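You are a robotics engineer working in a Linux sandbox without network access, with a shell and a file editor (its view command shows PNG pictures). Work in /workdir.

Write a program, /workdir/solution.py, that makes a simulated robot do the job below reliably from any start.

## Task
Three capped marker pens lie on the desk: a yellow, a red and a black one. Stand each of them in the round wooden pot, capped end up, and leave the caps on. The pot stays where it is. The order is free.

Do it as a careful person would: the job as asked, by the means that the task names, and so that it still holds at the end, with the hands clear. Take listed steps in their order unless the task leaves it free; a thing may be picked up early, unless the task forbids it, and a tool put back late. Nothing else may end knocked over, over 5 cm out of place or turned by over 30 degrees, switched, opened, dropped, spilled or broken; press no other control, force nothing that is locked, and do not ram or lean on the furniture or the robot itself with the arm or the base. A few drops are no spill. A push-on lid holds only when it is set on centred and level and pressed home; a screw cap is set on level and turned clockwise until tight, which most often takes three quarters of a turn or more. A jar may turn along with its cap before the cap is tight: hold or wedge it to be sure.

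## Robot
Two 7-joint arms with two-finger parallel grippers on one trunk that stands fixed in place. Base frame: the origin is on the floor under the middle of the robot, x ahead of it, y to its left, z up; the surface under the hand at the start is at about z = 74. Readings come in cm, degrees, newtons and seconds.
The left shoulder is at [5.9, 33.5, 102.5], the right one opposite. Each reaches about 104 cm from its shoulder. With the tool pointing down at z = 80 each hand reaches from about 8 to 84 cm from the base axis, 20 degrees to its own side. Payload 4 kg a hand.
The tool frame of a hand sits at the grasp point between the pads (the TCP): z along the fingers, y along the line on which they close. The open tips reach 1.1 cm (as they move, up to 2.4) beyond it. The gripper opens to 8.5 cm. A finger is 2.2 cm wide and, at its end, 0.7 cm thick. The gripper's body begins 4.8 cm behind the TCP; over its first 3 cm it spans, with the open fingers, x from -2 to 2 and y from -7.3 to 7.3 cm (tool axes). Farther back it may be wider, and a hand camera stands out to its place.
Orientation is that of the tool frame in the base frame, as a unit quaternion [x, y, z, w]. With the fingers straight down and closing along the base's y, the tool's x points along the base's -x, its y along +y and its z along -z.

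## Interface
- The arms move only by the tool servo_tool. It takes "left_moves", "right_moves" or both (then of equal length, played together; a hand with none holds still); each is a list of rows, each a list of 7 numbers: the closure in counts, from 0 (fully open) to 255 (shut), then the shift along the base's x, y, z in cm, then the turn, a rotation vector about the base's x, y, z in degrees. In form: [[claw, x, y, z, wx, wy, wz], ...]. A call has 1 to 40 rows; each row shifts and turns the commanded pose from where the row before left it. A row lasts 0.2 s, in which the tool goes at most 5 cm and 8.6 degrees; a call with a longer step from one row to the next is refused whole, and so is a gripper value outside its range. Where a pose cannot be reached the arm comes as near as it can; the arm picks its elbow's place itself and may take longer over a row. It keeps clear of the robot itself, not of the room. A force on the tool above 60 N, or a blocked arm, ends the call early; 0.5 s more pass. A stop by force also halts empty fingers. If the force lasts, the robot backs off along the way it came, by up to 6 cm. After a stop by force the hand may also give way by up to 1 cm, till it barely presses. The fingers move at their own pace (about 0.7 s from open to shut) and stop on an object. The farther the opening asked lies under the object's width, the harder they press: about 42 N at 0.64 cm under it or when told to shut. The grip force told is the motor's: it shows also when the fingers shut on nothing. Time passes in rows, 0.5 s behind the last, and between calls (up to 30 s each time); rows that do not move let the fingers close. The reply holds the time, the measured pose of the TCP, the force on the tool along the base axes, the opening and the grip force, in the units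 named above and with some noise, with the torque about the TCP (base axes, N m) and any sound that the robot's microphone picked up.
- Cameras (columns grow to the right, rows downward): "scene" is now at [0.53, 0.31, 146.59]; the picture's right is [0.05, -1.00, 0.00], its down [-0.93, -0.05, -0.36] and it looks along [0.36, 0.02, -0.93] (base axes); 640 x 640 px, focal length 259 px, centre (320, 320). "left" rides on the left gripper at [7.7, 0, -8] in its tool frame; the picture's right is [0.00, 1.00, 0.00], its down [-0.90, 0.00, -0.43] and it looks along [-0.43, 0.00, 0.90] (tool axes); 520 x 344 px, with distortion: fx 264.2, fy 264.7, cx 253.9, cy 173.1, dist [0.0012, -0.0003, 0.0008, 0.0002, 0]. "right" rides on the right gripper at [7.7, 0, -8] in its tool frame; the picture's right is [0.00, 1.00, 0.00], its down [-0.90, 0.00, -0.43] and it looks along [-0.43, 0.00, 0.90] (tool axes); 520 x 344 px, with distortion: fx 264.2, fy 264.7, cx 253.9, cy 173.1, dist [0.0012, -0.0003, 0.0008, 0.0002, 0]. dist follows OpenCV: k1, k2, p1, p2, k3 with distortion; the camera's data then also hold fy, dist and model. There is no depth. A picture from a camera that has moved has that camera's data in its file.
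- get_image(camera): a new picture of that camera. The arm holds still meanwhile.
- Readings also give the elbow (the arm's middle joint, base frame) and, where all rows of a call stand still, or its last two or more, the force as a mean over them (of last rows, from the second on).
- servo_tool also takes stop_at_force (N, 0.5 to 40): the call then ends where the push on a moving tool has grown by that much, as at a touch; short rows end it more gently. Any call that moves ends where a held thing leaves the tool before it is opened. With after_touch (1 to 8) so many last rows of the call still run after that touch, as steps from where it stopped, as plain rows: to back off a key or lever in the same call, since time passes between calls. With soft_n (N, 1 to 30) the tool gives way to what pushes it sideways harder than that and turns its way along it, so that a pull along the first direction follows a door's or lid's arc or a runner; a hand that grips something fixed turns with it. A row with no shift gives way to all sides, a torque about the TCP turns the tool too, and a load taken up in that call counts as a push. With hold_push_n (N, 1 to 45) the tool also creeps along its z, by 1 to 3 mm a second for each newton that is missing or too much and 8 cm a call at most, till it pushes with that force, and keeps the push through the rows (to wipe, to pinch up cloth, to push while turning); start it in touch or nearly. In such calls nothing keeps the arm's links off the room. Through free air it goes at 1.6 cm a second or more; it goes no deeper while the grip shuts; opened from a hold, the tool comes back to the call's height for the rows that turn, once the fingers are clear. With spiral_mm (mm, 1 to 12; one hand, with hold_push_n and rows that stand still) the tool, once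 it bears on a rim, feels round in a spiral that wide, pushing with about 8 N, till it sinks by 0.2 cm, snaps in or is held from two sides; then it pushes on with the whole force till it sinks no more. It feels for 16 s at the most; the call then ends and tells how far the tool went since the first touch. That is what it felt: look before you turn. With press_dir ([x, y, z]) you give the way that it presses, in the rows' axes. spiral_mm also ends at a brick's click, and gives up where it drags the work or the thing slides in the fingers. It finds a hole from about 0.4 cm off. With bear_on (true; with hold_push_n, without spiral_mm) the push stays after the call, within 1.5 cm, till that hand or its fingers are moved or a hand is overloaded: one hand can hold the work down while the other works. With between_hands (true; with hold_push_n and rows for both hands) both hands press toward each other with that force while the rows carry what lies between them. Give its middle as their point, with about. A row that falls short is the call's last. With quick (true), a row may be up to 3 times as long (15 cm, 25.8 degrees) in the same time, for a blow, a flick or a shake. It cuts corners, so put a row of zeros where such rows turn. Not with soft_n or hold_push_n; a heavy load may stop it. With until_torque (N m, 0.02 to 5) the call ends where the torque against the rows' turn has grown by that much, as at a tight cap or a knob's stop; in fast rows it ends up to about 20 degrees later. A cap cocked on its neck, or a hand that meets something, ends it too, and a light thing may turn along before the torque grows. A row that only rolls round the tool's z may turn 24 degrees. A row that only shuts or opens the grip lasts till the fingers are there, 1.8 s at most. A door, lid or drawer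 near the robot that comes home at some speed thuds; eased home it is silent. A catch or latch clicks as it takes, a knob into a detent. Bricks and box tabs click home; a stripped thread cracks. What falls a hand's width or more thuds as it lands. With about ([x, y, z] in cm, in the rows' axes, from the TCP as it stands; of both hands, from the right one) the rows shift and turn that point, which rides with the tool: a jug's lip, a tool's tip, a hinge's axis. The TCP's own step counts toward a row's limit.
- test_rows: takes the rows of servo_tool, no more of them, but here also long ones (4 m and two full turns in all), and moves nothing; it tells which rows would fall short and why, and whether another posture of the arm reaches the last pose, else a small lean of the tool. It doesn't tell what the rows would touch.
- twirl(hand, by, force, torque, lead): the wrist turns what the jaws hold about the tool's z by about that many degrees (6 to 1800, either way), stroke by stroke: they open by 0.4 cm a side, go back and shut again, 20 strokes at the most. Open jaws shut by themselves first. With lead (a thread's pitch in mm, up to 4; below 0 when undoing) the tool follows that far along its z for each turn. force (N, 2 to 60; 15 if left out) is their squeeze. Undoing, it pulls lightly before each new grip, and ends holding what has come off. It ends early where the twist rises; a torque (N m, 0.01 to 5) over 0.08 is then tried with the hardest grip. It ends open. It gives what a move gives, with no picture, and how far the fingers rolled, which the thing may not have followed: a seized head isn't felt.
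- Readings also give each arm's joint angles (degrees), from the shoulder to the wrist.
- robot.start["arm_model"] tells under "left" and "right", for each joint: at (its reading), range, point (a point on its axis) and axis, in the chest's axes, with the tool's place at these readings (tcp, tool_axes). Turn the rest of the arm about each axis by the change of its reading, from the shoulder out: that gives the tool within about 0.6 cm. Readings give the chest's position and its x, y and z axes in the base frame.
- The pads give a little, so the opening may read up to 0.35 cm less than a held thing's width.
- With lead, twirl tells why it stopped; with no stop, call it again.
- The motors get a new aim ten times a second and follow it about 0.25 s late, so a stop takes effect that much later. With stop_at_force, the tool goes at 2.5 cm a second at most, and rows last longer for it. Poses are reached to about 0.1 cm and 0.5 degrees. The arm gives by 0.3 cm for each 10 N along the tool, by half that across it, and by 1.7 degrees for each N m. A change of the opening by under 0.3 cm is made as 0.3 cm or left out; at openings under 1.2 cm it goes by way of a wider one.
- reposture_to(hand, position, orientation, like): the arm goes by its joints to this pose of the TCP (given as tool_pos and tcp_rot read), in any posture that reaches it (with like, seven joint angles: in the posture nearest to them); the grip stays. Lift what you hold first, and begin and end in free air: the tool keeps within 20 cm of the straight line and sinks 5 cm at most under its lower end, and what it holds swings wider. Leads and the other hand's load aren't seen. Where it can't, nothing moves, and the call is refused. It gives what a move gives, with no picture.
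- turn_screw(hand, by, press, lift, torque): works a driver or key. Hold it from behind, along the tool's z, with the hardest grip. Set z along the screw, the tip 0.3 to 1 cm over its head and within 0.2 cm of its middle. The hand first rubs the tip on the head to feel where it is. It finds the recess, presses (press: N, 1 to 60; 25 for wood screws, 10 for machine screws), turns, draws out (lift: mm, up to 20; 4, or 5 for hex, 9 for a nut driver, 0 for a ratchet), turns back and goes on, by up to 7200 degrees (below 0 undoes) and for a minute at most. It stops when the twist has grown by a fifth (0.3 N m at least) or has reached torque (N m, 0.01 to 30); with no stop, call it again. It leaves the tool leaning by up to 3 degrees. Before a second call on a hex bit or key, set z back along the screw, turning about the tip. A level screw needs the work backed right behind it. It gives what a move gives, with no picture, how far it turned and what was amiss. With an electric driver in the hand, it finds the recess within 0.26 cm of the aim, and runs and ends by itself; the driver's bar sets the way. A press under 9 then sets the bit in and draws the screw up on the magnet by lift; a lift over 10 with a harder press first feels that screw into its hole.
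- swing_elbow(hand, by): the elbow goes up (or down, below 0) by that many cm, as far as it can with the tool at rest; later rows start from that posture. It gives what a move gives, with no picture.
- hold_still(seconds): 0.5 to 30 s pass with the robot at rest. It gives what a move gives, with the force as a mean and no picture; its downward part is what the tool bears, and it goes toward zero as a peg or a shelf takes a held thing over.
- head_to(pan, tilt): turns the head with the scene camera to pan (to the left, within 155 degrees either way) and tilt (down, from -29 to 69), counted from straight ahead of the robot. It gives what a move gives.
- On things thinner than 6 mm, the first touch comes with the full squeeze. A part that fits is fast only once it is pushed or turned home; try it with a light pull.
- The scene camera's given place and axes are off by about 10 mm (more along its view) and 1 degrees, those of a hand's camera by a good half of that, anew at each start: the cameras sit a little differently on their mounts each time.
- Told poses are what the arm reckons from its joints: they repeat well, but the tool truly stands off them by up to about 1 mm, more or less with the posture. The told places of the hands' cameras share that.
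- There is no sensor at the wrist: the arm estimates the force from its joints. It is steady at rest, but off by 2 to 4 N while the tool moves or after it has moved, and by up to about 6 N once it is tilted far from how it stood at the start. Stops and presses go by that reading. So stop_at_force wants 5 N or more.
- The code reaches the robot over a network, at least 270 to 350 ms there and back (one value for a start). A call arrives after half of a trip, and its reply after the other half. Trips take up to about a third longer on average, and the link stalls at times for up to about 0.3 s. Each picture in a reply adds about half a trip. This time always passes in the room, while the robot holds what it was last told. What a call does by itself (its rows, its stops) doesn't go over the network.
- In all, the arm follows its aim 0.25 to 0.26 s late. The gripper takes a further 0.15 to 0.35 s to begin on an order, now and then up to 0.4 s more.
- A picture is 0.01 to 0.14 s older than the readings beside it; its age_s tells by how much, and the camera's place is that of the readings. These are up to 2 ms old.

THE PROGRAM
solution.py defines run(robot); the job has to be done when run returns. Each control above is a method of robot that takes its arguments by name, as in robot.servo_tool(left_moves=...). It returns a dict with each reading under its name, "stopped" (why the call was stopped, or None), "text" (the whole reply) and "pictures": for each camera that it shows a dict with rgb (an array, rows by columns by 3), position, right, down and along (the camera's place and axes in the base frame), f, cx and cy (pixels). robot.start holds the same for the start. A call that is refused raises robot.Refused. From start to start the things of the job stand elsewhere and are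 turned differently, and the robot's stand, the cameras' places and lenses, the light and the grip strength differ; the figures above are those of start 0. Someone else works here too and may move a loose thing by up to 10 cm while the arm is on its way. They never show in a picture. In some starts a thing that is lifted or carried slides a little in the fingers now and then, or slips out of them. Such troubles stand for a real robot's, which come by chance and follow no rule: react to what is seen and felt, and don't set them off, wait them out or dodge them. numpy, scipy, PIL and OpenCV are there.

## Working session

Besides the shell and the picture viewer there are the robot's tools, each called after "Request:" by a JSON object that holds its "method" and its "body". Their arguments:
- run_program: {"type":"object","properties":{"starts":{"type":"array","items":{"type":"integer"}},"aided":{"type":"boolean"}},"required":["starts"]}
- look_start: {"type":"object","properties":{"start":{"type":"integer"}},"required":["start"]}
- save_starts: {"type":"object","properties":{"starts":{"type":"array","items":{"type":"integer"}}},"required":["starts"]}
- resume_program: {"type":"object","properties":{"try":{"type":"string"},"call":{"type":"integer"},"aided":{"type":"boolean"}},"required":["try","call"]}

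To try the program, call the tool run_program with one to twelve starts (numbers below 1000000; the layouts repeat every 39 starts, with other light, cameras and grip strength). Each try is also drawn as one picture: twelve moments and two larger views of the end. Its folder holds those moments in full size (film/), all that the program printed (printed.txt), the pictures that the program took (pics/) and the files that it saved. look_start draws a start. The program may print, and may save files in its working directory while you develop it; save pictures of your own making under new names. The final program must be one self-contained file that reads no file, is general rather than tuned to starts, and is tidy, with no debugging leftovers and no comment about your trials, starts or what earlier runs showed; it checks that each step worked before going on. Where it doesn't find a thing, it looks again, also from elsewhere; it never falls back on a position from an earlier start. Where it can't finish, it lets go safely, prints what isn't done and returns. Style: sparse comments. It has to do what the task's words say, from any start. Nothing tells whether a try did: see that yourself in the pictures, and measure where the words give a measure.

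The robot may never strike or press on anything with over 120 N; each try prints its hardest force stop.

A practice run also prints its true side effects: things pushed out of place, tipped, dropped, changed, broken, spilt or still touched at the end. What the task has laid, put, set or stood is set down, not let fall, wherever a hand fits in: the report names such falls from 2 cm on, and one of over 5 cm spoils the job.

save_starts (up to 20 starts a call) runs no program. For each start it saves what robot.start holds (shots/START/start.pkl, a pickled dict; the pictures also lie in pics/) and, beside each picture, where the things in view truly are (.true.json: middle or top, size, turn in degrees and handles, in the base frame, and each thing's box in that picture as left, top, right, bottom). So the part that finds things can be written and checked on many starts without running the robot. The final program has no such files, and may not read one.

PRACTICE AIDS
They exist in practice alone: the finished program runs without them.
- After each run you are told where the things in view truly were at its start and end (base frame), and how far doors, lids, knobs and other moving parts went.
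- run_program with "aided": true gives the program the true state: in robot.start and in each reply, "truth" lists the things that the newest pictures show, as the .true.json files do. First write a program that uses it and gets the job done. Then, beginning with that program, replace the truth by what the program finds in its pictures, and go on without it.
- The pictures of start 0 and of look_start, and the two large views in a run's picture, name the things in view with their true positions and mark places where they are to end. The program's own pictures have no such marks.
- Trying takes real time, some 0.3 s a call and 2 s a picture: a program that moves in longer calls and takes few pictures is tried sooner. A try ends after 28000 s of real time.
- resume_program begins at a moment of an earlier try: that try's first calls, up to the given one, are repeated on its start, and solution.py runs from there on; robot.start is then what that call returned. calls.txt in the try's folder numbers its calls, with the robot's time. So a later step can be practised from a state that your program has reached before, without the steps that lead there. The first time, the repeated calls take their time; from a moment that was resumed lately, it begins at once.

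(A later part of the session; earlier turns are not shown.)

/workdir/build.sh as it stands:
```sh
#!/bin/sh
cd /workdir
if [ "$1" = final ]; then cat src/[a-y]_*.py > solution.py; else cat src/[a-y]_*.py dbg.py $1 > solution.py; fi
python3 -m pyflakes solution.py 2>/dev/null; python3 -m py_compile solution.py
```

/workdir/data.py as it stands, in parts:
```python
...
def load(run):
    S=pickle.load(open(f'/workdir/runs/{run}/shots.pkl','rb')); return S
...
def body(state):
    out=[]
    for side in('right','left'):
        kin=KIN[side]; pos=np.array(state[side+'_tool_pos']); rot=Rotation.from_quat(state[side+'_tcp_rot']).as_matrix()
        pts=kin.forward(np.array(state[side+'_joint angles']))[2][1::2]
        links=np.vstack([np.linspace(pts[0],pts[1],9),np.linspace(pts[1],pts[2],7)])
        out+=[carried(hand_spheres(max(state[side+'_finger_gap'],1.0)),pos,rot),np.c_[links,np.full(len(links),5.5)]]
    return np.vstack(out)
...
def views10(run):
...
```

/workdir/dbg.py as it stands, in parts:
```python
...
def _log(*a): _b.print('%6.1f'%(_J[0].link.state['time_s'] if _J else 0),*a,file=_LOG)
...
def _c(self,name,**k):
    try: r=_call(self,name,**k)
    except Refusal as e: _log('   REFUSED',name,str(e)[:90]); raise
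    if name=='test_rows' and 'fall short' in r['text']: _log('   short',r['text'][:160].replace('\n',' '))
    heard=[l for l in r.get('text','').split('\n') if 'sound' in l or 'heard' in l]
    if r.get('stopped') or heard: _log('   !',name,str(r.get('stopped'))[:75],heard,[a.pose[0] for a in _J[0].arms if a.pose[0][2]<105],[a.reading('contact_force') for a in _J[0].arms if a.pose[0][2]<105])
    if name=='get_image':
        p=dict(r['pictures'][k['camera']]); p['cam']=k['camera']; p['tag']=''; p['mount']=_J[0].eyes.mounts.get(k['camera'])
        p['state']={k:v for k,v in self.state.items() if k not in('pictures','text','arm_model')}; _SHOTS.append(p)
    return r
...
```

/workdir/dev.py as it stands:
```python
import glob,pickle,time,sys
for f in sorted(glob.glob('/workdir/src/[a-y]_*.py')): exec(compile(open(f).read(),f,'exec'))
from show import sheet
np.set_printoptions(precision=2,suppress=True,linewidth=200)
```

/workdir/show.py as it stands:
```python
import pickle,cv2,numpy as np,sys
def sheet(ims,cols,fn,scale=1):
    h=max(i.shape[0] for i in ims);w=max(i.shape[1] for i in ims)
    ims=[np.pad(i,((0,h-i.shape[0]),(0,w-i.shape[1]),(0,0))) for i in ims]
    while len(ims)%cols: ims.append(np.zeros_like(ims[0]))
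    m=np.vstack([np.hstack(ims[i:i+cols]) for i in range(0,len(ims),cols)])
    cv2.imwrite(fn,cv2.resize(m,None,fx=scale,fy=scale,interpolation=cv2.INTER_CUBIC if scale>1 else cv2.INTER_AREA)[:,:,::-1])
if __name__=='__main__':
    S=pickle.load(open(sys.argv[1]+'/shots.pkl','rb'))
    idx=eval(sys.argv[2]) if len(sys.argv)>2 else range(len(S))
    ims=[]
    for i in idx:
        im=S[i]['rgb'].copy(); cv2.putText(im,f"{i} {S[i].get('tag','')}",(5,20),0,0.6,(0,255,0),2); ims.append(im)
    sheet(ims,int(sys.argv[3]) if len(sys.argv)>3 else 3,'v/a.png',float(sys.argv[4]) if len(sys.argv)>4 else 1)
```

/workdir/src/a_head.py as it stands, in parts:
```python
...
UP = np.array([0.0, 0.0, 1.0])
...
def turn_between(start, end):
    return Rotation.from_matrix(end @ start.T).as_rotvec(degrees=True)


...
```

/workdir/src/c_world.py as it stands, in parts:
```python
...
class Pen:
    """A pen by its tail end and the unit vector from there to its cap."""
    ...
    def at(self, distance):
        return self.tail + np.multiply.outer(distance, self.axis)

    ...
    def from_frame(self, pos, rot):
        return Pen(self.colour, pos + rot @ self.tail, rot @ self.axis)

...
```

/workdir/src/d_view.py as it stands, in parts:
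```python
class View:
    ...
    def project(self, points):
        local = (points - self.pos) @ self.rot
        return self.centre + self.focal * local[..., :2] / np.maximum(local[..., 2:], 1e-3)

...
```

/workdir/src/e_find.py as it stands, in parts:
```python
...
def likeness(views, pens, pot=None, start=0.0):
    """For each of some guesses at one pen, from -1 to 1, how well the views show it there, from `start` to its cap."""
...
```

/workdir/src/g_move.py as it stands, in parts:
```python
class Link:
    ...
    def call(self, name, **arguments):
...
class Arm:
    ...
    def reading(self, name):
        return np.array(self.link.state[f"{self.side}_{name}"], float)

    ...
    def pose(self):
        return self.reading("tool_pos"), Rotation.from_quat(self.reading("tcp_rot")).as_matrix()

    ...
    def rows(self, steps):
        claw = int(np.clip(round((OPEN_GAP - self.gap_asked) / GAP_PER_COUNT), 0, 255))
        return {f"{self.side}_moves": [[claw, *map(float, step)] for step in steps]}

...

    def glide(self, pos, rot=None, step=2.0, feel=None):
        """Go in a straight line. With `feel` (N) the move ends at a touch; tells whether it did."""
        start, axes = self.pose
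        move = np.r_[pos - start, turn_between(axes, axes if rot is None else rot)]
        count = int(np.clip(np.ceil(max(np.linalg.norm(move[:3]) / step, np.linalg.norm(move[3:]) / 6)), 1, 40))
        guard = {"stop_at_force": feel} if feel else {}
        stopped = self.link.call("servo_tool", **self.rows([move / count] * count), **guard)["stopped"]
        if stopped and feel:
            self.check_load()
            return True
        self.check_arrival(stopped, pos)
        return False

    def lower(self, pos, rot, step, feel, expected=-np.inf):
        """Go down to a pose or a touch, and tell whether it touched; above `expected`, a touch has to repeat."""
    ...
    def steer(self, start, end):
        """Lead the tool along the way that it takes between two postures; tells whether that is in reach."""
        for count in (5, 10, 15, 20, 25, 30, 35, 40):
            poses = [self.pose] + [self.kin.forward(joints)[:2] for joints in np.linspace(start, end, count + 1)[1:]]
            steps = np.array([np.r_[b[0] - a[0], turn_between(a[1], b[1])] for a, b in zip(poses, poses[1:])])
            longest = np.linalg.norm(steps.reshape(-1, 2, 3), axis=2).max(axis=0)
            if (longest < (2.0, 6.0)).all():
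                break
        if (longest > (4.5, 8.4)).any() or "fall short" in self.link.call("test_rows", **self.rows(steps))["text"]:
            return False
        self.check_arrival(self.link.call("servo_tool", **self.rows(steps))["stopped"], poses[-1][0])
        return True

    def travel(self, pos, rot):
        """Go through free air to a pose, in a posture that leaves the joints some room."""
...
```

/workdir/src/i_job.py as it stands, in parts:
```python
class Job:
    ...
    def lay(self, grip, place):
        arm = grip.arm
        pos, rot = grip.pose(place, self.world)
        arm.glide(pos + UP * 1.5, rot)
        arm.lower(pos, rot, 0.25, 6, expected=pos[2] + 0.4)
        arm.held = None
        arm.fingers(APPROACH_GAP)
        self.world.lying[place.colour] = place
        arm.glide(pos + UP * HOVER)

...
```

```bash
cd /workdir && for s in 156 165; do echo == $s; grep -v "pot_unmoved -> True\|cap_step\|lower -> False" runs/011_start$s/log.txt | cut -c1-190; done; grep -h "held" runs/011*/log.txt
```

```text
== 156
   0.0 map_desk 
  50.6    calibrate -> [-0.14 -0.22 -0.56 -0.13  0.16 -0.23] 
  50.6    calibrate -> [-0.71 -1.06 -2.51 -0.48  0.78 -1.31] 
  50.6    fit_pot [V8] [36.  -0.5 79.5] -> [36.1 -0.9 74. ] 
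  50.6    spot_pot [V8] -> [36.1 -0.9 74. ] 
  61.2    measure_pen V9 Pen(black mid=[ 25.75 -21.25  74.75] b=88 up=0 cap=True) [36.1 -0.9 74. ] -> Pen(black mid=[ 25.94 -21.62  74.75] b=-90 up=-0 cap=True) 
  66.9    measure_pen V10 Pen(red mid=[ 35.75 -16.5   74.75] b=88 up=0 cap=True) [36.1 -0.9 74. ] -> Pen(red mid=[ 35.83 -16.57  74.75] b=-91 up=-0 cap=True) 
  73.4    measure_pen V11 Pen(yellow mid=[35.   15.25 74.75] b=88 up=0 cap=True) [36.1 -0.9 74. ] -> Pen(yellow mid=[34.93 14.85 74.75] b=-90 up=-0 cap=True) 
  76.6    fit_pot [V12] [36.1 -0.9 74. ] -> [36.  -1.1 74. ] 
  76.6 pick  Grip(right 11.8 55 False c=1.8) Pen(red mid=[ 35.83 -16.57  74.75] b=-91 up=-0 cap=True)
  86.2    measure_pen V14 Pen(red mid=[ 35.83 -16.57  74.75] b=-91 up=-0 cap=True) [36.  -1.1 74. ] -> Pen(red mid=[ 35.82 -16.46  74.75] b=-91 up=-0 cap=True) 
 104.0    held 16 15 like 0.79 -0.05 same
 110.5 put_in  right Stand(90 90 c=0.2)
 120.7    ! servo_tool stopped in row 15 (right hand): the force on the tool changed by as much as [] [array([36.05, -0.28, 88.31])] [array([1.3, 0.5, 1. ])]
 122.2    ! servo_tool stopped in row 3 (right hand): the force on the tool changed by as much as  [] [array([36.06, -0.26, 88.31])] [array([0.4, 0. , 0.2])]
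 122.2    lower -> True 
 141.5    fit_pot [V19] [36.  -1.1 74. ] -> [36. -1. 74.] 
 153.8    spot_potted [V19, V20] red [36. -1. 74.] -> Pen(red mid=[36.    0.37 82.35] b=90 up=83 cap=True) 
 153.8    plan_shift -> [3.99, Grip(right 7 72 True c=1.1), Pen(black mid=[ 35.94 -15.62  74.75] b=-45 up=0 cap=True)] 
 153.8    plan_shift -> [1.11, Grip(right 7 90 False c=0.0), Pen(yellow mid=[38.93 22.85 74.75] b=-75 up=0 cap=True)] 
 153.8 pick  Grip(right 7 90 False c=0.0) Pen(yellow mid=[34.93 14.85 74.75] b=-90 up=-0 cap=True)
 162.5    measure_pen V22 Pen(yellow mid=[34.93 14.85 74.75] b=-90 up=-0 cap=True) [36. -1. 74.] -> Pen(yellow mid=[34.94 14.63 74.75] b=-90 up=-0 cap=True) 
 170.6 lay  Grip(right 7 90 False c=0.0) Pen(yellow mid=[38.93 22.85 74.75] b=-75 up=0 cap=True)
 187.4 pick  Grip(right 11.8 55 False c=0.5) Pen(yellow mid=[38.93 22.85 74.75] b=-75 up=0 cap=True)
 198.2    measure_pen V25 Pen(yellow mid=[38.93 22.85 74.75] b=-75 up=0 cap=True) [36. -1. 74.] -> Pen(yellow mid=[38.88 23.18 74.75] b=-75 up=-0 cap=True) 
 210.3    ! servo_tool stopped in row 5 (right hand): the held thing left the tool; the commanded  [] [array([40.35, 17.31, 83.58])] [array([ 1.1, -0.6, -0.5])]
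 210.3 PRINT the yellow pen slipped out of the fingers; looking again
 210.3 recover 
 231.6    measure_pen V27 Pen(yellow mid=[38.75 22.75 74.75] b=96 up=0 cap=True) [36. -1. 74.] -> Pen(yellow mid=[38.82 22.45 74.75] b=-84 up=-0 cap=True) 
 236.7    fit_pot [V28] [36. -1. 74.] -> [36.  -1.1 74. ] 
 240.0    spot_potted [V28, V29] red [36.  -1.1 74. ] -> Pen(red mid=[36.    0.46 82.33] b=90 up=82 cap=True) 
 240.0 pick  Grip(right 11.8 62 False c=0.9) Pen(yellow mid=[38.82 22.45 74.75] b=-84 up=-0 cap=True)
 247.8    measure_pen V31 Pen(yellow mid=[38.82 22.45 74.75] b=-84 up=-0 cap=True) [36.  -1.1 74. ] -> Pen(yellow mid=[38.83 22.5  74.75] b=-84 up=-0 cap=True) 
 259.4    ! servo_tool stopped in row 7 (right hand): the held thing left the tool; the commanded  [] [array([39.62, 16.8 , 85.76])] [array([ 0.6, -1.5, -1.3])]
 259.4 PRINT the yellow pen slipped out of the fingers; looking again
 259.4 recover 
 279.7    measure_pen V33 Pen(yellow mid=[38.25 20.25 74.75] b=72 up=0 cap=True) [36.  -1.1 74. ] -> Pen(yellow mid=[38.12 19.98 74.75] b=-107 up=-0 cap=True) 
 282.8    fit_pot [V34] [36.  -1.1 74. ] -> [36.  -1.1 74. ] 
 286.2    spot_potted [V34, V35] red [36.  -1.1 74. ] -> Pen(red mid=[36.    0.46 82.33] b=90 up=82 cap=True) 
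 286.2 pick  Grip(right 11.8 68 False c=4.3) Pen(yellow mid=[38.12 19.98 74.75] b=-107 up=-0 cap=True)
 295.1    measure_pen V37 Pen(yellow mid=[38.12 19.98 74.75] b=-107 up=-0 cap=True) [36.  -1.1 74. ] -> Pen(yellow mid=[38.12 19.97 74.75] b=-107 up=-0 cap=True) 
 316.0    held 39 38 like 0.68 0.54 same
 324.8 put_in  right Stand(105 225 c=0.4)
 337.4    ! servo_tool stopped in row 18 (right hand): the force on the tool changed by as much as [] [array([34.45, -5.11, 87.62])] [array([ 0.7, -1.2, -0.7])]
 337.4    lower -> True 
 358.8    fit_pot [V42] [36.  -1.1 74. ] -> [36. -1. 74.] 
 362.4    spot_potted [V42, V43] red [36. -1. 74.] -> Pen(red mid=[36.    0.37 82.35] b=90 up=83 cap=True) 
 362.4    spot_potted [V42, V43] yellow [36. -1. 74.] -> Pen(yellow mid=[34.63 -3.54 82.15] b=-118 up=75 cap=True) 
 362.4    plan_shift -> [4.56, Grip(right 7 72 True c=1.1), Pen(black mid=[ 35.94 -15.62  74.75] b=-45 up=0 cap=True)] 
 362.4 pick  Grip(right 7 72 True c=1.1) Pen(black mid=[ 25.94 -21.62  74.75] b=-90 up=-0 cap=True)
 374.4    measure_pen V45 Pen(black mid=[ 25.94 -21.62  74.75] b=-90 up=-0 cap=True) [36. -1. 74.] -> Pen(black mid=[ 25.94 -21.55  74.75] b=-90 up=-0 cap=True) 
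 382.6 lay  Grip(right 7 72 True c=1.1) Pen(black mid=[ 35.94 -15.62  74.75] b=-45 up=0 cap=True)
 385.6 PRINT the right arm fell short: out of reach; looking again
 385.6 recover 
 386.7 put_back  right
 394.5 lay  Grip(right 7 72 True c=1.1) Pen(black mid=[ 37.94 -15.55  74.75] b=-120 up=0 cap=True)
 412.9    fit_pot [V47] [36. -1. 74.] -> [36. -1. 74.] 
 416.4    spot_potted [V47, V48] red [36. -1. 74.] -> Pen(red mid=[36.    0.37 82.35] b=90 up=83 cap=True) 
 416.4    spot_potted [V47, V48] yellow [36. -1. 74.] -> Pen(yellow mid=[34.63 -3.73 82.12] b=-117 up=74 cap=True) 
 416.4    plan_shift -> [1.89, Grip(right 7 90 False c=0.1), Pen(black mid=[ 43.94 -15.55  74.75] b=-75 up=0 cap=True)] 
 416.4 pick  Grip(right 7 90 False c=0.1) Pen(black mid=[ 37.94 -15.55  74.75] b=-120 up=0 cap=True)
 424.1    measure_pen V50 Pen(black mid=[ 37.94 -15.55  74.75] b=-120 up=0 cap=True) [36. -1. 74.] -> Pen(black mid=[ 37.77 -15.54  74.75] b=-120 up=-0 cap=True) 
 432.3 lay  Grip(right 7 90 False c=0.1) Pen(black mid=[ 43.94 -15.55  74.75] b=-75 up=0 cap=True)
 445.9 pick  Grip(right 11.8 55 False c=1.0) Pen(black mid=[ 43.94 -15.55  74.75] b=-75 up=0 cap=True)
 452.9    measure_pen V53 Pen(black mid=[ 43.94 -15.55  74.75] b=-75 up=0 cap=True) [36. -1. 74.] -> Pen(black mid=[ 43.75 -15.19  74.75] b=-75 up=-0 cap=True) 
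 470.4    held 55 54 like 0.60 0.60 same
 475.7 put_in  right Stand(105 -15 c=1.0)
 488.3    ! servo_tool stopped in row 18 (right hand): the force on the tool changed by as much as [] [array([39.34, -3.6 , 87.55])] [array([ 0.6, -1.4,  0. ])]
 488.3    lower -> True 
 508.2    fit_pot [V58] [36. -1. 74.] -> [36.  -0.9 74. ] 
 520.6    spot_potted [V58, V59] black [36.  -0.9 74. ] -> Pen(black mid=[38.54 -3.05 82.07] b=-40 up=72 cap=True) 
 520.6    spot_potted [V58, V59] red [36.  -0.9 74. ] -> Pen(red mid=[36.    0.47 82.35] b=90 up=83 cap=True) 
 520.6    spot_potted [V58, V59] yellow [36.  -0.9 74. ] -> Pen(yellow mid=[34.63 -3.63 82.12] b=-117 up=74 cap=True) 
 520.6 recover 
 529.8 PRINT all three pens stand in the pot
 529.8 END [Pen(black mid=[38.54 -3.05 82.07] b=-40 up=72 cap=True), Pen(red mid=[36.    0.47 82.35] b=90 up=83 cap=True), Pen(yellow mid=[34.63 -3.63 82.12] b=-117 up=74 cap=True)] [36.  -0
== 165
   0.0 map_desk 
  48.9    calibrate -> [ 0.57 -0.1   0.27 -0.28  0.06  0.03] 
  48.9    calibrate -> [ 0.53 -1.29 -0.31 -0.37 -0.54  0.32] 
  48.9    fit_pot [V8] [51.   0.  79.5] -> [52.9  0.2 74. ] 
  48.9    spot_pot [V8] -> [52.9  0.2 74. ] 
  59.7    measure_pen V9 Pen(black mid=[ 35.75 -26.    74.75] b=88 up=0 cap=True) [52.9  0.2 74. ] -> Pen(black mid=[ 35.9  -26.56  74.75] b=-90 up=-0 cap=True) 
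  65.0    measure_pen V10 Pen(red mid=[ 45.75 -21.5   74.75] b=88 up=0 cap=True) [52.9  0.2 74. ] -> Pen(red mid=[ 45.74 -21.57  74.75] b=-91 up=-0 cap=True) 
  71.0    measure_pen V11 Pen(yellow mid=[45.   10.25 74.75] b=92 up=0 cap=True) [52.9  0.2 74. ] -> Pen(yellow mid=[44.97  9.89 74.75] b=-90 up=-0 cap=True) 
  73.9    fit_pot [V12] [52.9  0.2 74. ] -> [53. -0. 74.] 
  73.9 pick  Grip(right 11.8 55 False c=0.1) Pen(black mid=[ 35.9  -26.56  74.75] b=-90 up=-0 cap=True)
  83.8    measure_pen V14 Pen(black mid=[ 35.9  -26.56  74.75] b=-90 up=-0 cap=True) [53. -0. 74.] -> Pen(black mid=[ 35.85 -26.56  74.75] b=-90 up=-0 cap=True) 
 101.5    held 16 15 like 0.59 0.54 same
 107.8 put_in  right Stand(75 75 c=0.0)
 118.8    ! servo_tool stopped in row 19 (right hand): the force on the tool changed by as much as [] [array([53.19,  0.71, 87.92])] [array([4. , 2.9, 3.4])]
 118.8    lower -> True 
 137.1    fit_pot [V19] [53. -0. 74.] -> [52.9 -0.  74. ] 
 148.4    spot_potted [V19, V20] black [52.9 -0.  74. ] -> Pen(black mid=[53.68  2.93 82.13] b=75 up=74 cap=True) 
 148.4 pick  Grip(right 11.8 62 False c=0.4) Pen(red mid=[ 45.74 -21.57  74.75] b=-91 up=-0 cap=True)
 157.4    measure_pen V22 Pen(red mid=[ 45.74 -21.57  74.75] b=-91 up=-0 cap=True) [52.9 -0.  74. ] -> Pen(red mid=[ 45.71 -21.54  74.75] b=-91 up=-0 cap=True) 
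 167.0    ! servo_tool stopped in row 1 (right hand): the held thing left the tool; the commanded  [] [array([ 45.58, -26.93,  80.29])] [array([2.8, 3. , 0.4])]
 167.0 PRINT the red pen slipped out of the fingers; looking again
 167.0 recover 
 182.0    measure_pen V24 Pen(red mid=[ 45.5  -21.75  74.75] b=84 up=0 cap=True) [52.9 -0.  74. ] -> Pen(red mid=[ 45.58 -21.78  74.75] b=-95 up=-0 cap=True) 
 185.7    fit_pot [V25] [52.9 -0.  74. ] -> [52.9 -0.  74. ] 
 189.0    spot_potted [V25, V26] black [52.9 -0.  74. ] -> Pen(black mid=[53.68  2.93 82.13] b=75 up=74 cap=True) 
 189.0 pick  Grip(right 11.8 55 False c=0.0) Pen(red mid=[ 45.58 -21.78  74.75] b=-95 up=-0 cap=True)
 196.8    measure_pen V28 Pen(red mid=[ 45.58 -21.78  74.75] b=-95 up=-0 cap=True) [52.9 -0.  74. ] -> Pen(red mid=[ 45.55 -21.74  74.75] b=-95 up=-0 cap=True) 
 213.7    held 30 29 like 0.79 0.55 same
 218.9 put_in  right Stand(75 195 c=0.0)
 231.1    ! servo_tool stopped in row 17 (right hand): the force on the tool changed by as much as [] [array([49.74, -2.74, 87.46])] [array([2.4, 3.1, 6.1])]
 231.1    lower -> True 
 252.5    fit_pot [V33] [52.9 -0.  74. ] -> [53. -0. 74.] 
 263.7    spot_potted [V33, V34] black [53. -0. 74.] -> Pen(black mid=[53.78  2.93 82.13] b=75 up=74 cap=True) 
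 263.7    spot_potted [V33, V34] red [53. -0. 74.] -> Pen(red mid=[50.46 -1.56 82.14] b=-148 up=74 cap=True) 
 263.7    plan_shift -> [1.22, Grip(right 7 90 False c=0.0), Pen(yellow mid=[42.97 19.89 74.75] b=-90 up=0 cap=True)] 
 263.7 pick  Grip(right 7 90 False c=0.0) Pen(yellow mid=[44.97  9.89 74.75] b=-90 up=-0 cap=True)
 272.6    measure_pen V36 Pen(yellow mid=[44.97  9.89 74.75] b=-90 up=-0 cap=True) [53. -0. 74.] -> Pen(yellow mid=[44.99  9.71 74.75] b=-90 up=-0 cap=True) 
 280.7 lay  Grip(right 7 90 False c=0.0) Pen(yellow mid=[42.97 19.89 74.75] b=-90 up=0 cap=True)
 295.9 pick  Grip(right 11.8 55 False c=0.4) Pen(yellow mid=[42.97 19.89 74.75] b=-90 up=0 cap=True)
 306.4    measure_pen V39 Pen(yellow mid=[42.97 19.89 74.75] b=-90 up=0 cap=True) [53. -0. 74.] -> Pen(yellow mid=[42.68 20.12 74.75] b=-90 up=-0 cap=True) 
 326.5    held 41 40 like 0.21 0.32 same
 333.8 put_in  right Stand(75 -25 c=0.3)
 344.3    ! servo_tool stopped in row 9 (right hand): the force on the tool changed by as much as  [] [array([55.02, -3.16, 88.89])] [array([3.4, 2.7, 2.4])]
 347.4    ! servo_tool stopped in row 11 (right hand): the force on the tool changed by as much as [] [array([55.05, -3.11, 87.63])] [array([3.6, 4.4, 5.9])]
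 347.4    lower -> True 
 366.2    fit_pot [V44] [53. -0. 74.] -> [53.1 -0.  74. ] 
 377.5    spot_potted [V44, V45] black [53.1 -0.  74. ] -> Pen(black mid=[53.88  2.93 82.13] b=75 up=74 cap=True) 
 377.5    spot_potted [V44, V45] red [53.1 -0.  74. ] -> Pen(red mid=[50.56 -1.56 82.14] b=-148 up=74 cap=True) 
 377.5    spot_potted [V44, V45] yellow [53.1 -0.  74. ] -> Pen(yellow mid=[54.27 -2.54 82.17] b=-65 up=75 cap=True) 
 377.5 recover 
 387.2 PRINT all three pens stand in the pot
 387.2 END [Pen(black mid=[53.88  2.93 82.13] b=75 up=74 cap=True), Pen(red mid=[50.56 -1.56 82.14] b=-148 up=74 cap=True), Pen(yellow mid=[54.27 -2.54 82.17] b=-65 up=75 cap=True)] [53.1 -0
 104.0    held 16 15 like 0.79 -0.05 same
 210.3    ! servo_tool stopped in row 5 (right hand): the held thing left the tool; the commanded  [] [array([40.35, 17.31, 83.58])] [array([ 1.1, -0.6, -0.5])]
 259.4    ! servo_tool stopped in row 7 (right hand): the held thing left the tool; the commanded  [] [array([39.62, 16.8 , 85.76])] [array([ 0.6, -1.5, -1.3])]
 316.0    held 39 38 like 0.68 0.54 same
 470.4    held 55 54 like 0.60 0.60 same
 122.4    held 16 15 like 0.42 -0.48 same
 197.7    held 24 23 like 0.36 0.34 same
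 273.5    held 32 31 like 0.48 0.66 same
 106.8    held 16 15 like 0.60 0.44 same
 182.5    held 24 23 like 0.74 0.75 same
 296.8    held 35 34 like 0.72 0.77 same
 101.5    held 16 15 like 0.59 0.54 same
 167.0    ! servo_tool stopped in row 1 (right hand): the held thing left the tool; the commanded  [] [array([ 45.58, -26.93,  80.29])] [array([2.8, 3. , 0.4])]
 213.7    held 30 29 like 0.79 0.55 same
 326.5    held 41 40 like 0.21 0.32 same
 116.4    held 16 15 like 0.85 0.50 same
 251.1    held 27 26 like 0.56 0.22 same
 358.4    held 38 37 like 0.54 0.16 same
 112.7    held 16 15 like 0.67 0.48 same
 190.7    held 24 23 like 0.85 0.57 same
 298.1    held 35 34 like 0.57 0.10 same
 107.7    held 16 15 like 0.88 0.57 same
 238.6    held 27 26 like 0.67 0.38 same
 341.7    held 38 37 like 0.63 0.16 same
 105.9    held 16 15 like 0.87 0.49 same
 232.0    held 27 26 like 0.31 0.32 same
 336.1    held 38 37 like 0.56 0.21 same
```

View /workdir/runs/011_start165/film.png

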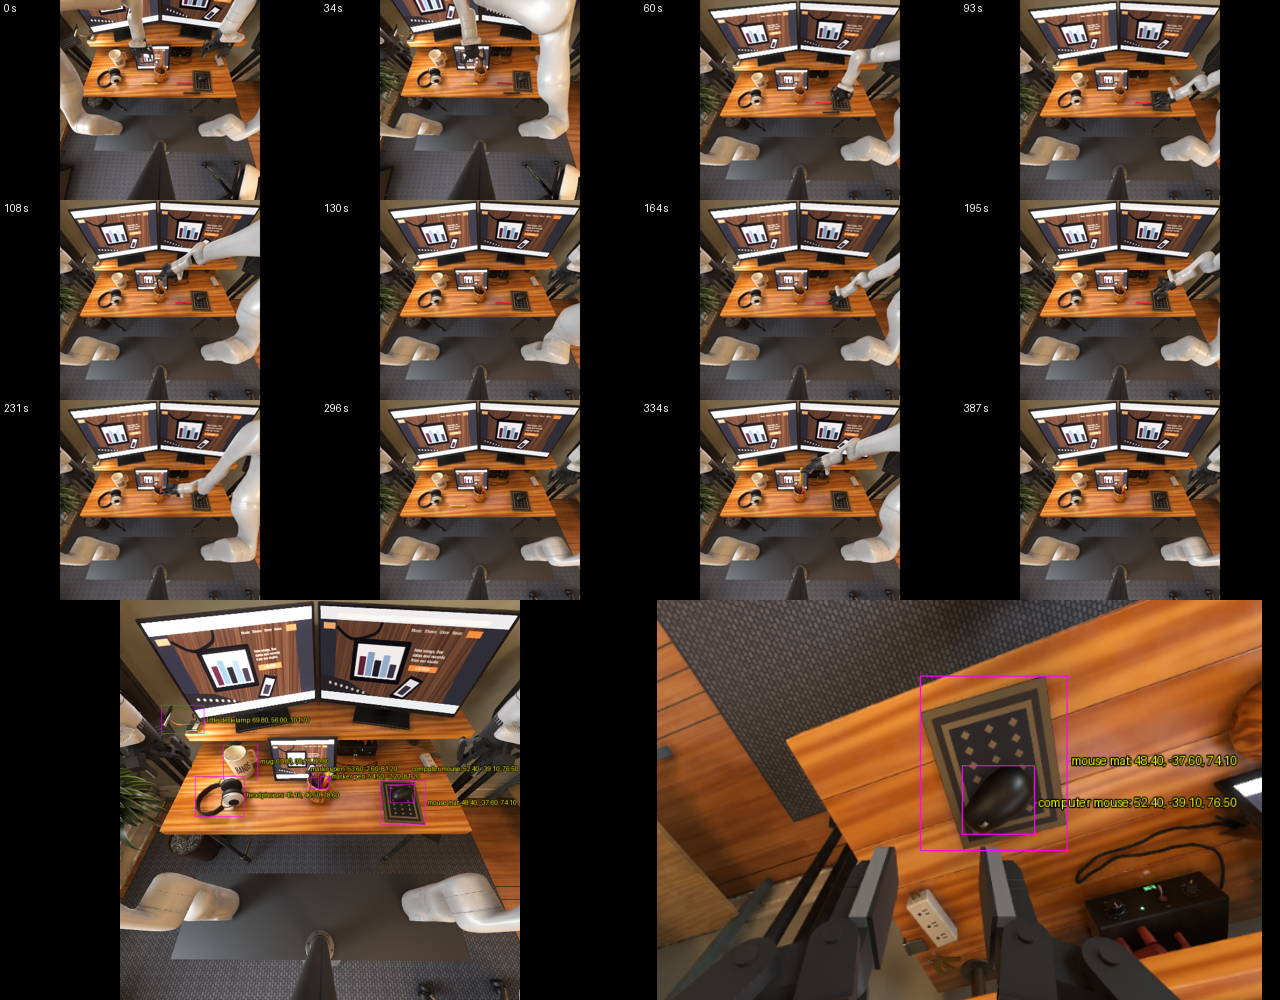

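```bash
cd /workdir && cat > last.py <<'E'
import sys,glob,pickle,cv2,re
from show import sheet
ims=[]
for d in sorted(glob.glob(f'runs/{sys.argv[1]}_start*')):
    S=pickle.load(open(d+'/shots.pkl','rb')); L=open(d+'/log.txt').read()
    i=int(re.findall(r'fit_pot \[V(\d+)\]',L)[-1])
    im=S[i]['rgb'][:260,120:400].copy(); cv2.putText(im,d.split('start')[1],(5,20),0,0.6,(0,255,0),2); ims.append(im)
sheet(ims,4,'v/a.png',1)
E
python3 last.py 011; ls runs/011_start156; grep -n "servo_tool" runs/011_start156/calls.txt | sed -n 30,50p | cut -c1-260
```

```text
calls.txt
film
film.png
log.txt
pics
printed.txt
shots.pkl
solution.py
89:89 203.8 s servo_tool
90:90 205.7 s servo_tool
91:91 206.7 s servo_tool
92:92 207.9 s servo_tool
94:94 210.3 s servo_tool
95:95 212.0 s servo_tool
96:96 214.2 s servo_tool
110:110 249.6 s servo_tool
111:111 251.4 s servo_tool
112:112 253.2 s servo_tool
113:113 254.7 s servo_tool
114:114 255.7 s servo_tool
115:115 256.8 s servo_tool
117:117 259.4 s servo_tool
118:118 261.1 s servo_tool
119:119 262.9 s servo_tool
133:133 297.2 s servo_tool
134:134 299.1 s servo_tool
135:135 300.7 s servo_tool
136:136 302.2 s servo_tool
137:137 303.2 s servo_tool
```

View /workdir/v/a.png

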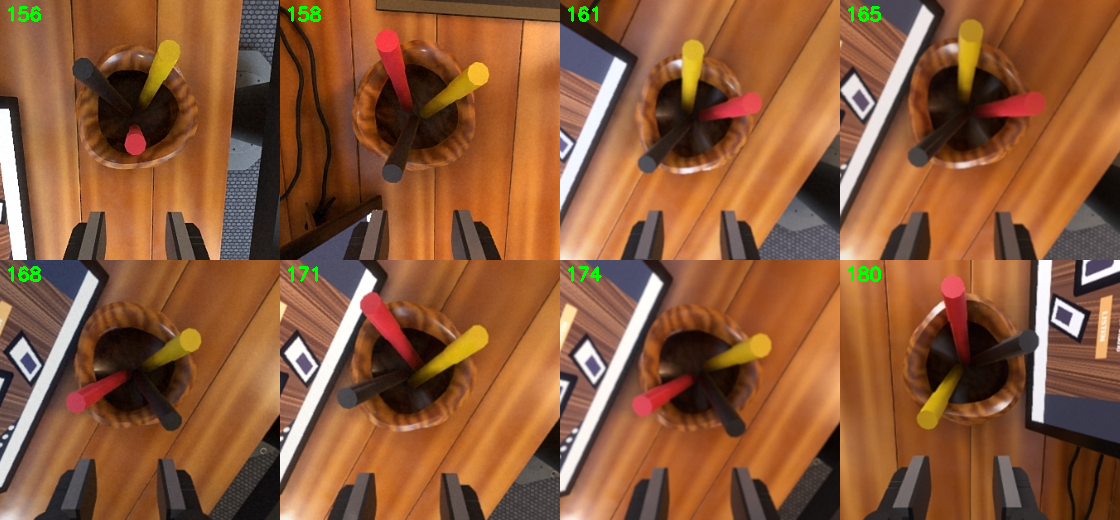

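```bash
cd /workdir && cat > t7.py <<'E'
exec(open('data.py').read())
ims=[]
for d in sorted(glob.glob(f'runs/{sys.argv[1]}_start*')):
    run=d.split('/')[1]; S=load(run); V=views10(run)
    for p,v in zip(S,V):
        if 'held' in p:
            st=p['state']; pos=np.array(st[v.camera+'_tool_pos']); rot=Rotation.from_quat(st[v.camera+'_tcp_rot']).as_matrix()
            pen=Pen(*p['held']).from_frame(pos,rot); im=v.rgb.copy()
            for a in (0,10,14):
                c=v.project(pen.at(a)); cv2.line(im,(int(c[0])-40,int(c[1])),(int(c[0])-22,int(c[1])),(0,255,0),1); cv2.line(im,(int(c[0])+40,int(c[1])),(int(c[0])+22,int(c[1])),(0,255,0),1)
            im=im[:,170:340].copy()
            cv2.putText(im,f"{run[9:]} {st[v.camera+'_finger_gap']:.2f} {st[v.camera+'_grip_force']:.0f} {likeness([v],[pen])[0]:.2f}",(2,338),0,0.45,(0,255,0),1); ims.append(im)
sheet(ims,8,'v/a.png',1)
E
python3 t7.py 011
```

```text
(no output)
```

View /workdir/v/a.png

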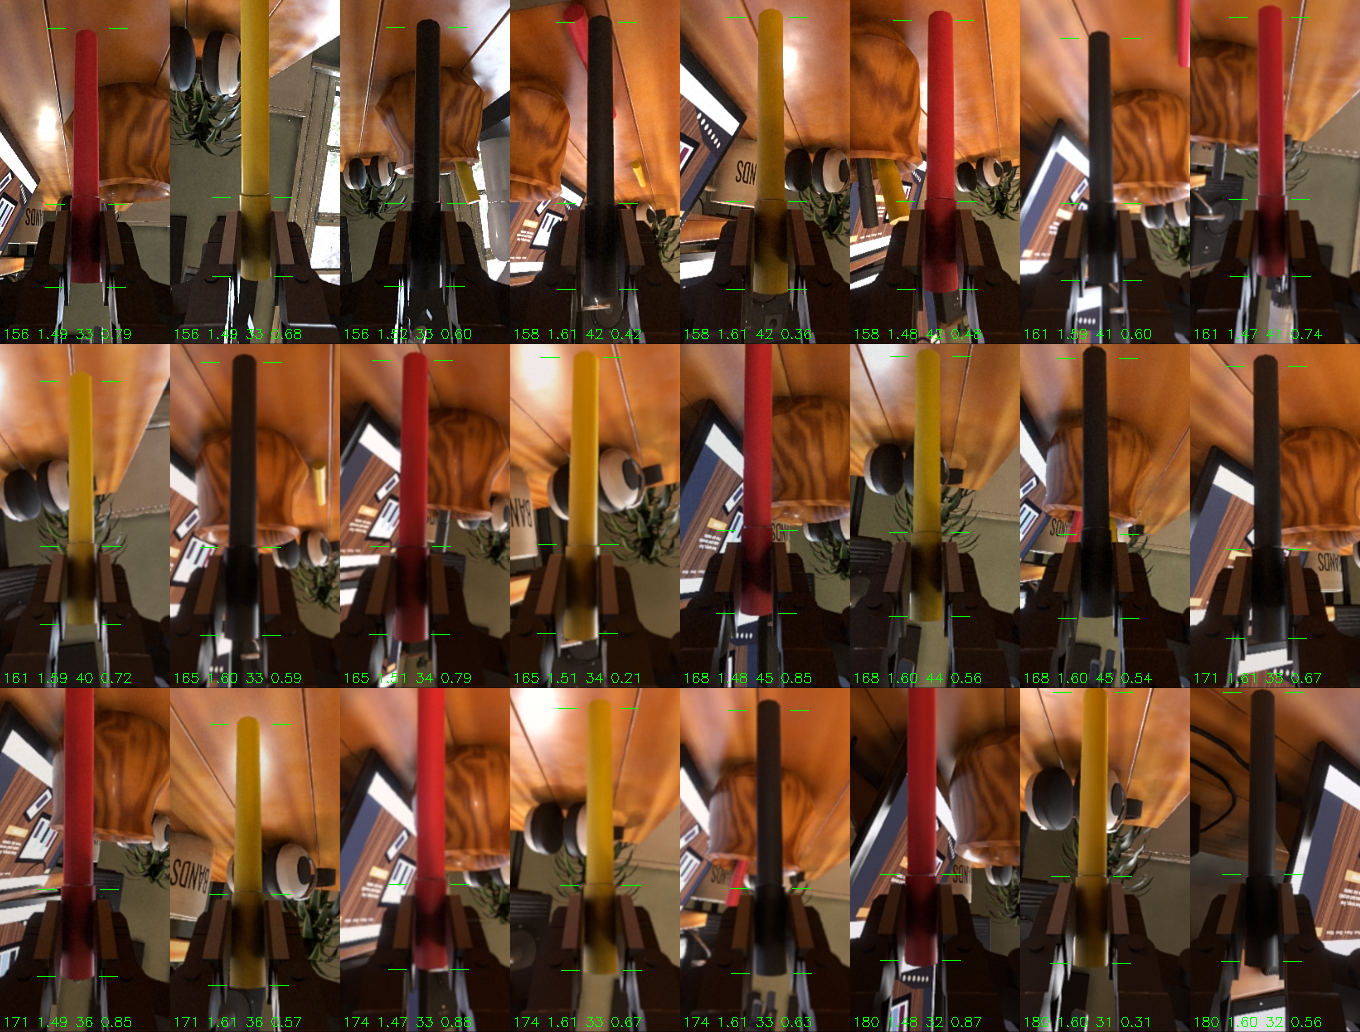

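```bash
cd /workdir && python3 - <<'E'
def sub(fn,a,b):
    s=open(fn).read(); assert s.count(a)==1,(fn,a,s.count(a)); open(fn,'w').write(s.replace(a,b))
sub('dbg.py',"    if name=='get_image':\n","""    for a in _J[0].arms:
        if a.held is not None and name in('servo_tool','reposture_to'):
            q=a.held.from_frame(*a.pose); _log('      carry gap %.2f f %.0f'%(a.reading('finger_gap'),a.reading('grip_force')),'tail',q.tail,'cap',q.at(14),'rows',len(k.get(a.side+'_moves',[])))
    if name=='get_image':
""")
f='src/g_move.py'
sub(f,'''    def glide(self, pos, rot=None, step=2.0, feel=None):
        """Go in a straight line. With `feel` (N) the move ends at a touch; tells whether it did."""
        start, axes = self.pose
        move = np.r_[pos - start, turn_between(axes, axes if rot is None else rot)]
        count = int(np.clip(np.ceil(max(np.linalg.norm(move[:3]) / step, np.linalg.norm(move[3:]) / 6)), 1, 40))
        guard = {"stop_at_force": feel} if feel else {}
        stopped = self.link.call("servo_tool", **self.rows([move / count] * count), **guard)["stopped"]
''','''    def line(self, pos, rot=None, step=2.0):
        start, axes = self.pose
        move = np.r_[pos - start, turn_between(axes, axes if rot is None else rot)]
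        count = int(np.clip(np.ceil(max(np.linalg.norm(move[:3]) / step, np.linalg.norm(move[3:]) / 6)), 1, 40))
        return [move / count] * count

    def reaches(self, steps):
        return "fall short" not in self.link.call("test_rows", **self.rows(steps))["text"]

    def glide(self, pos, rot=None, step=2.0, feel=None):
        """Go in a straight line. With `feel` (N) the move ends at a touch; tells whether it did."""
        guard = {"stop_at_force": feel} if feel else {}
        stopped = self.link.call("servo_tool", **self.rows(self.line(pos, rot, step)), **guard)["stopped"]
''')
sub(f,'''or "fall short" in self.link.call("test_rows", **self.rows(steps))["text"]:''','''or not self.reaches(steps):''')
sub('src/i_job.py','''        arm.glide(pos + UP * 1.5, rot)
        arm.lower(pos, rot, 0.25, 6''','''        if not arm.reaches(arm.line(pos + UP * 1.5, rot)):
            arm.glide(arm.pose[0] + UP * 2)
            arm.travel(pos + UP * 3, rot)
        arm.glide(pos + UP * 1.5, rot)
        arm.lower(pos, rot, 0.25, 6''')
E
./build.sh
```

```text
(no output)
```

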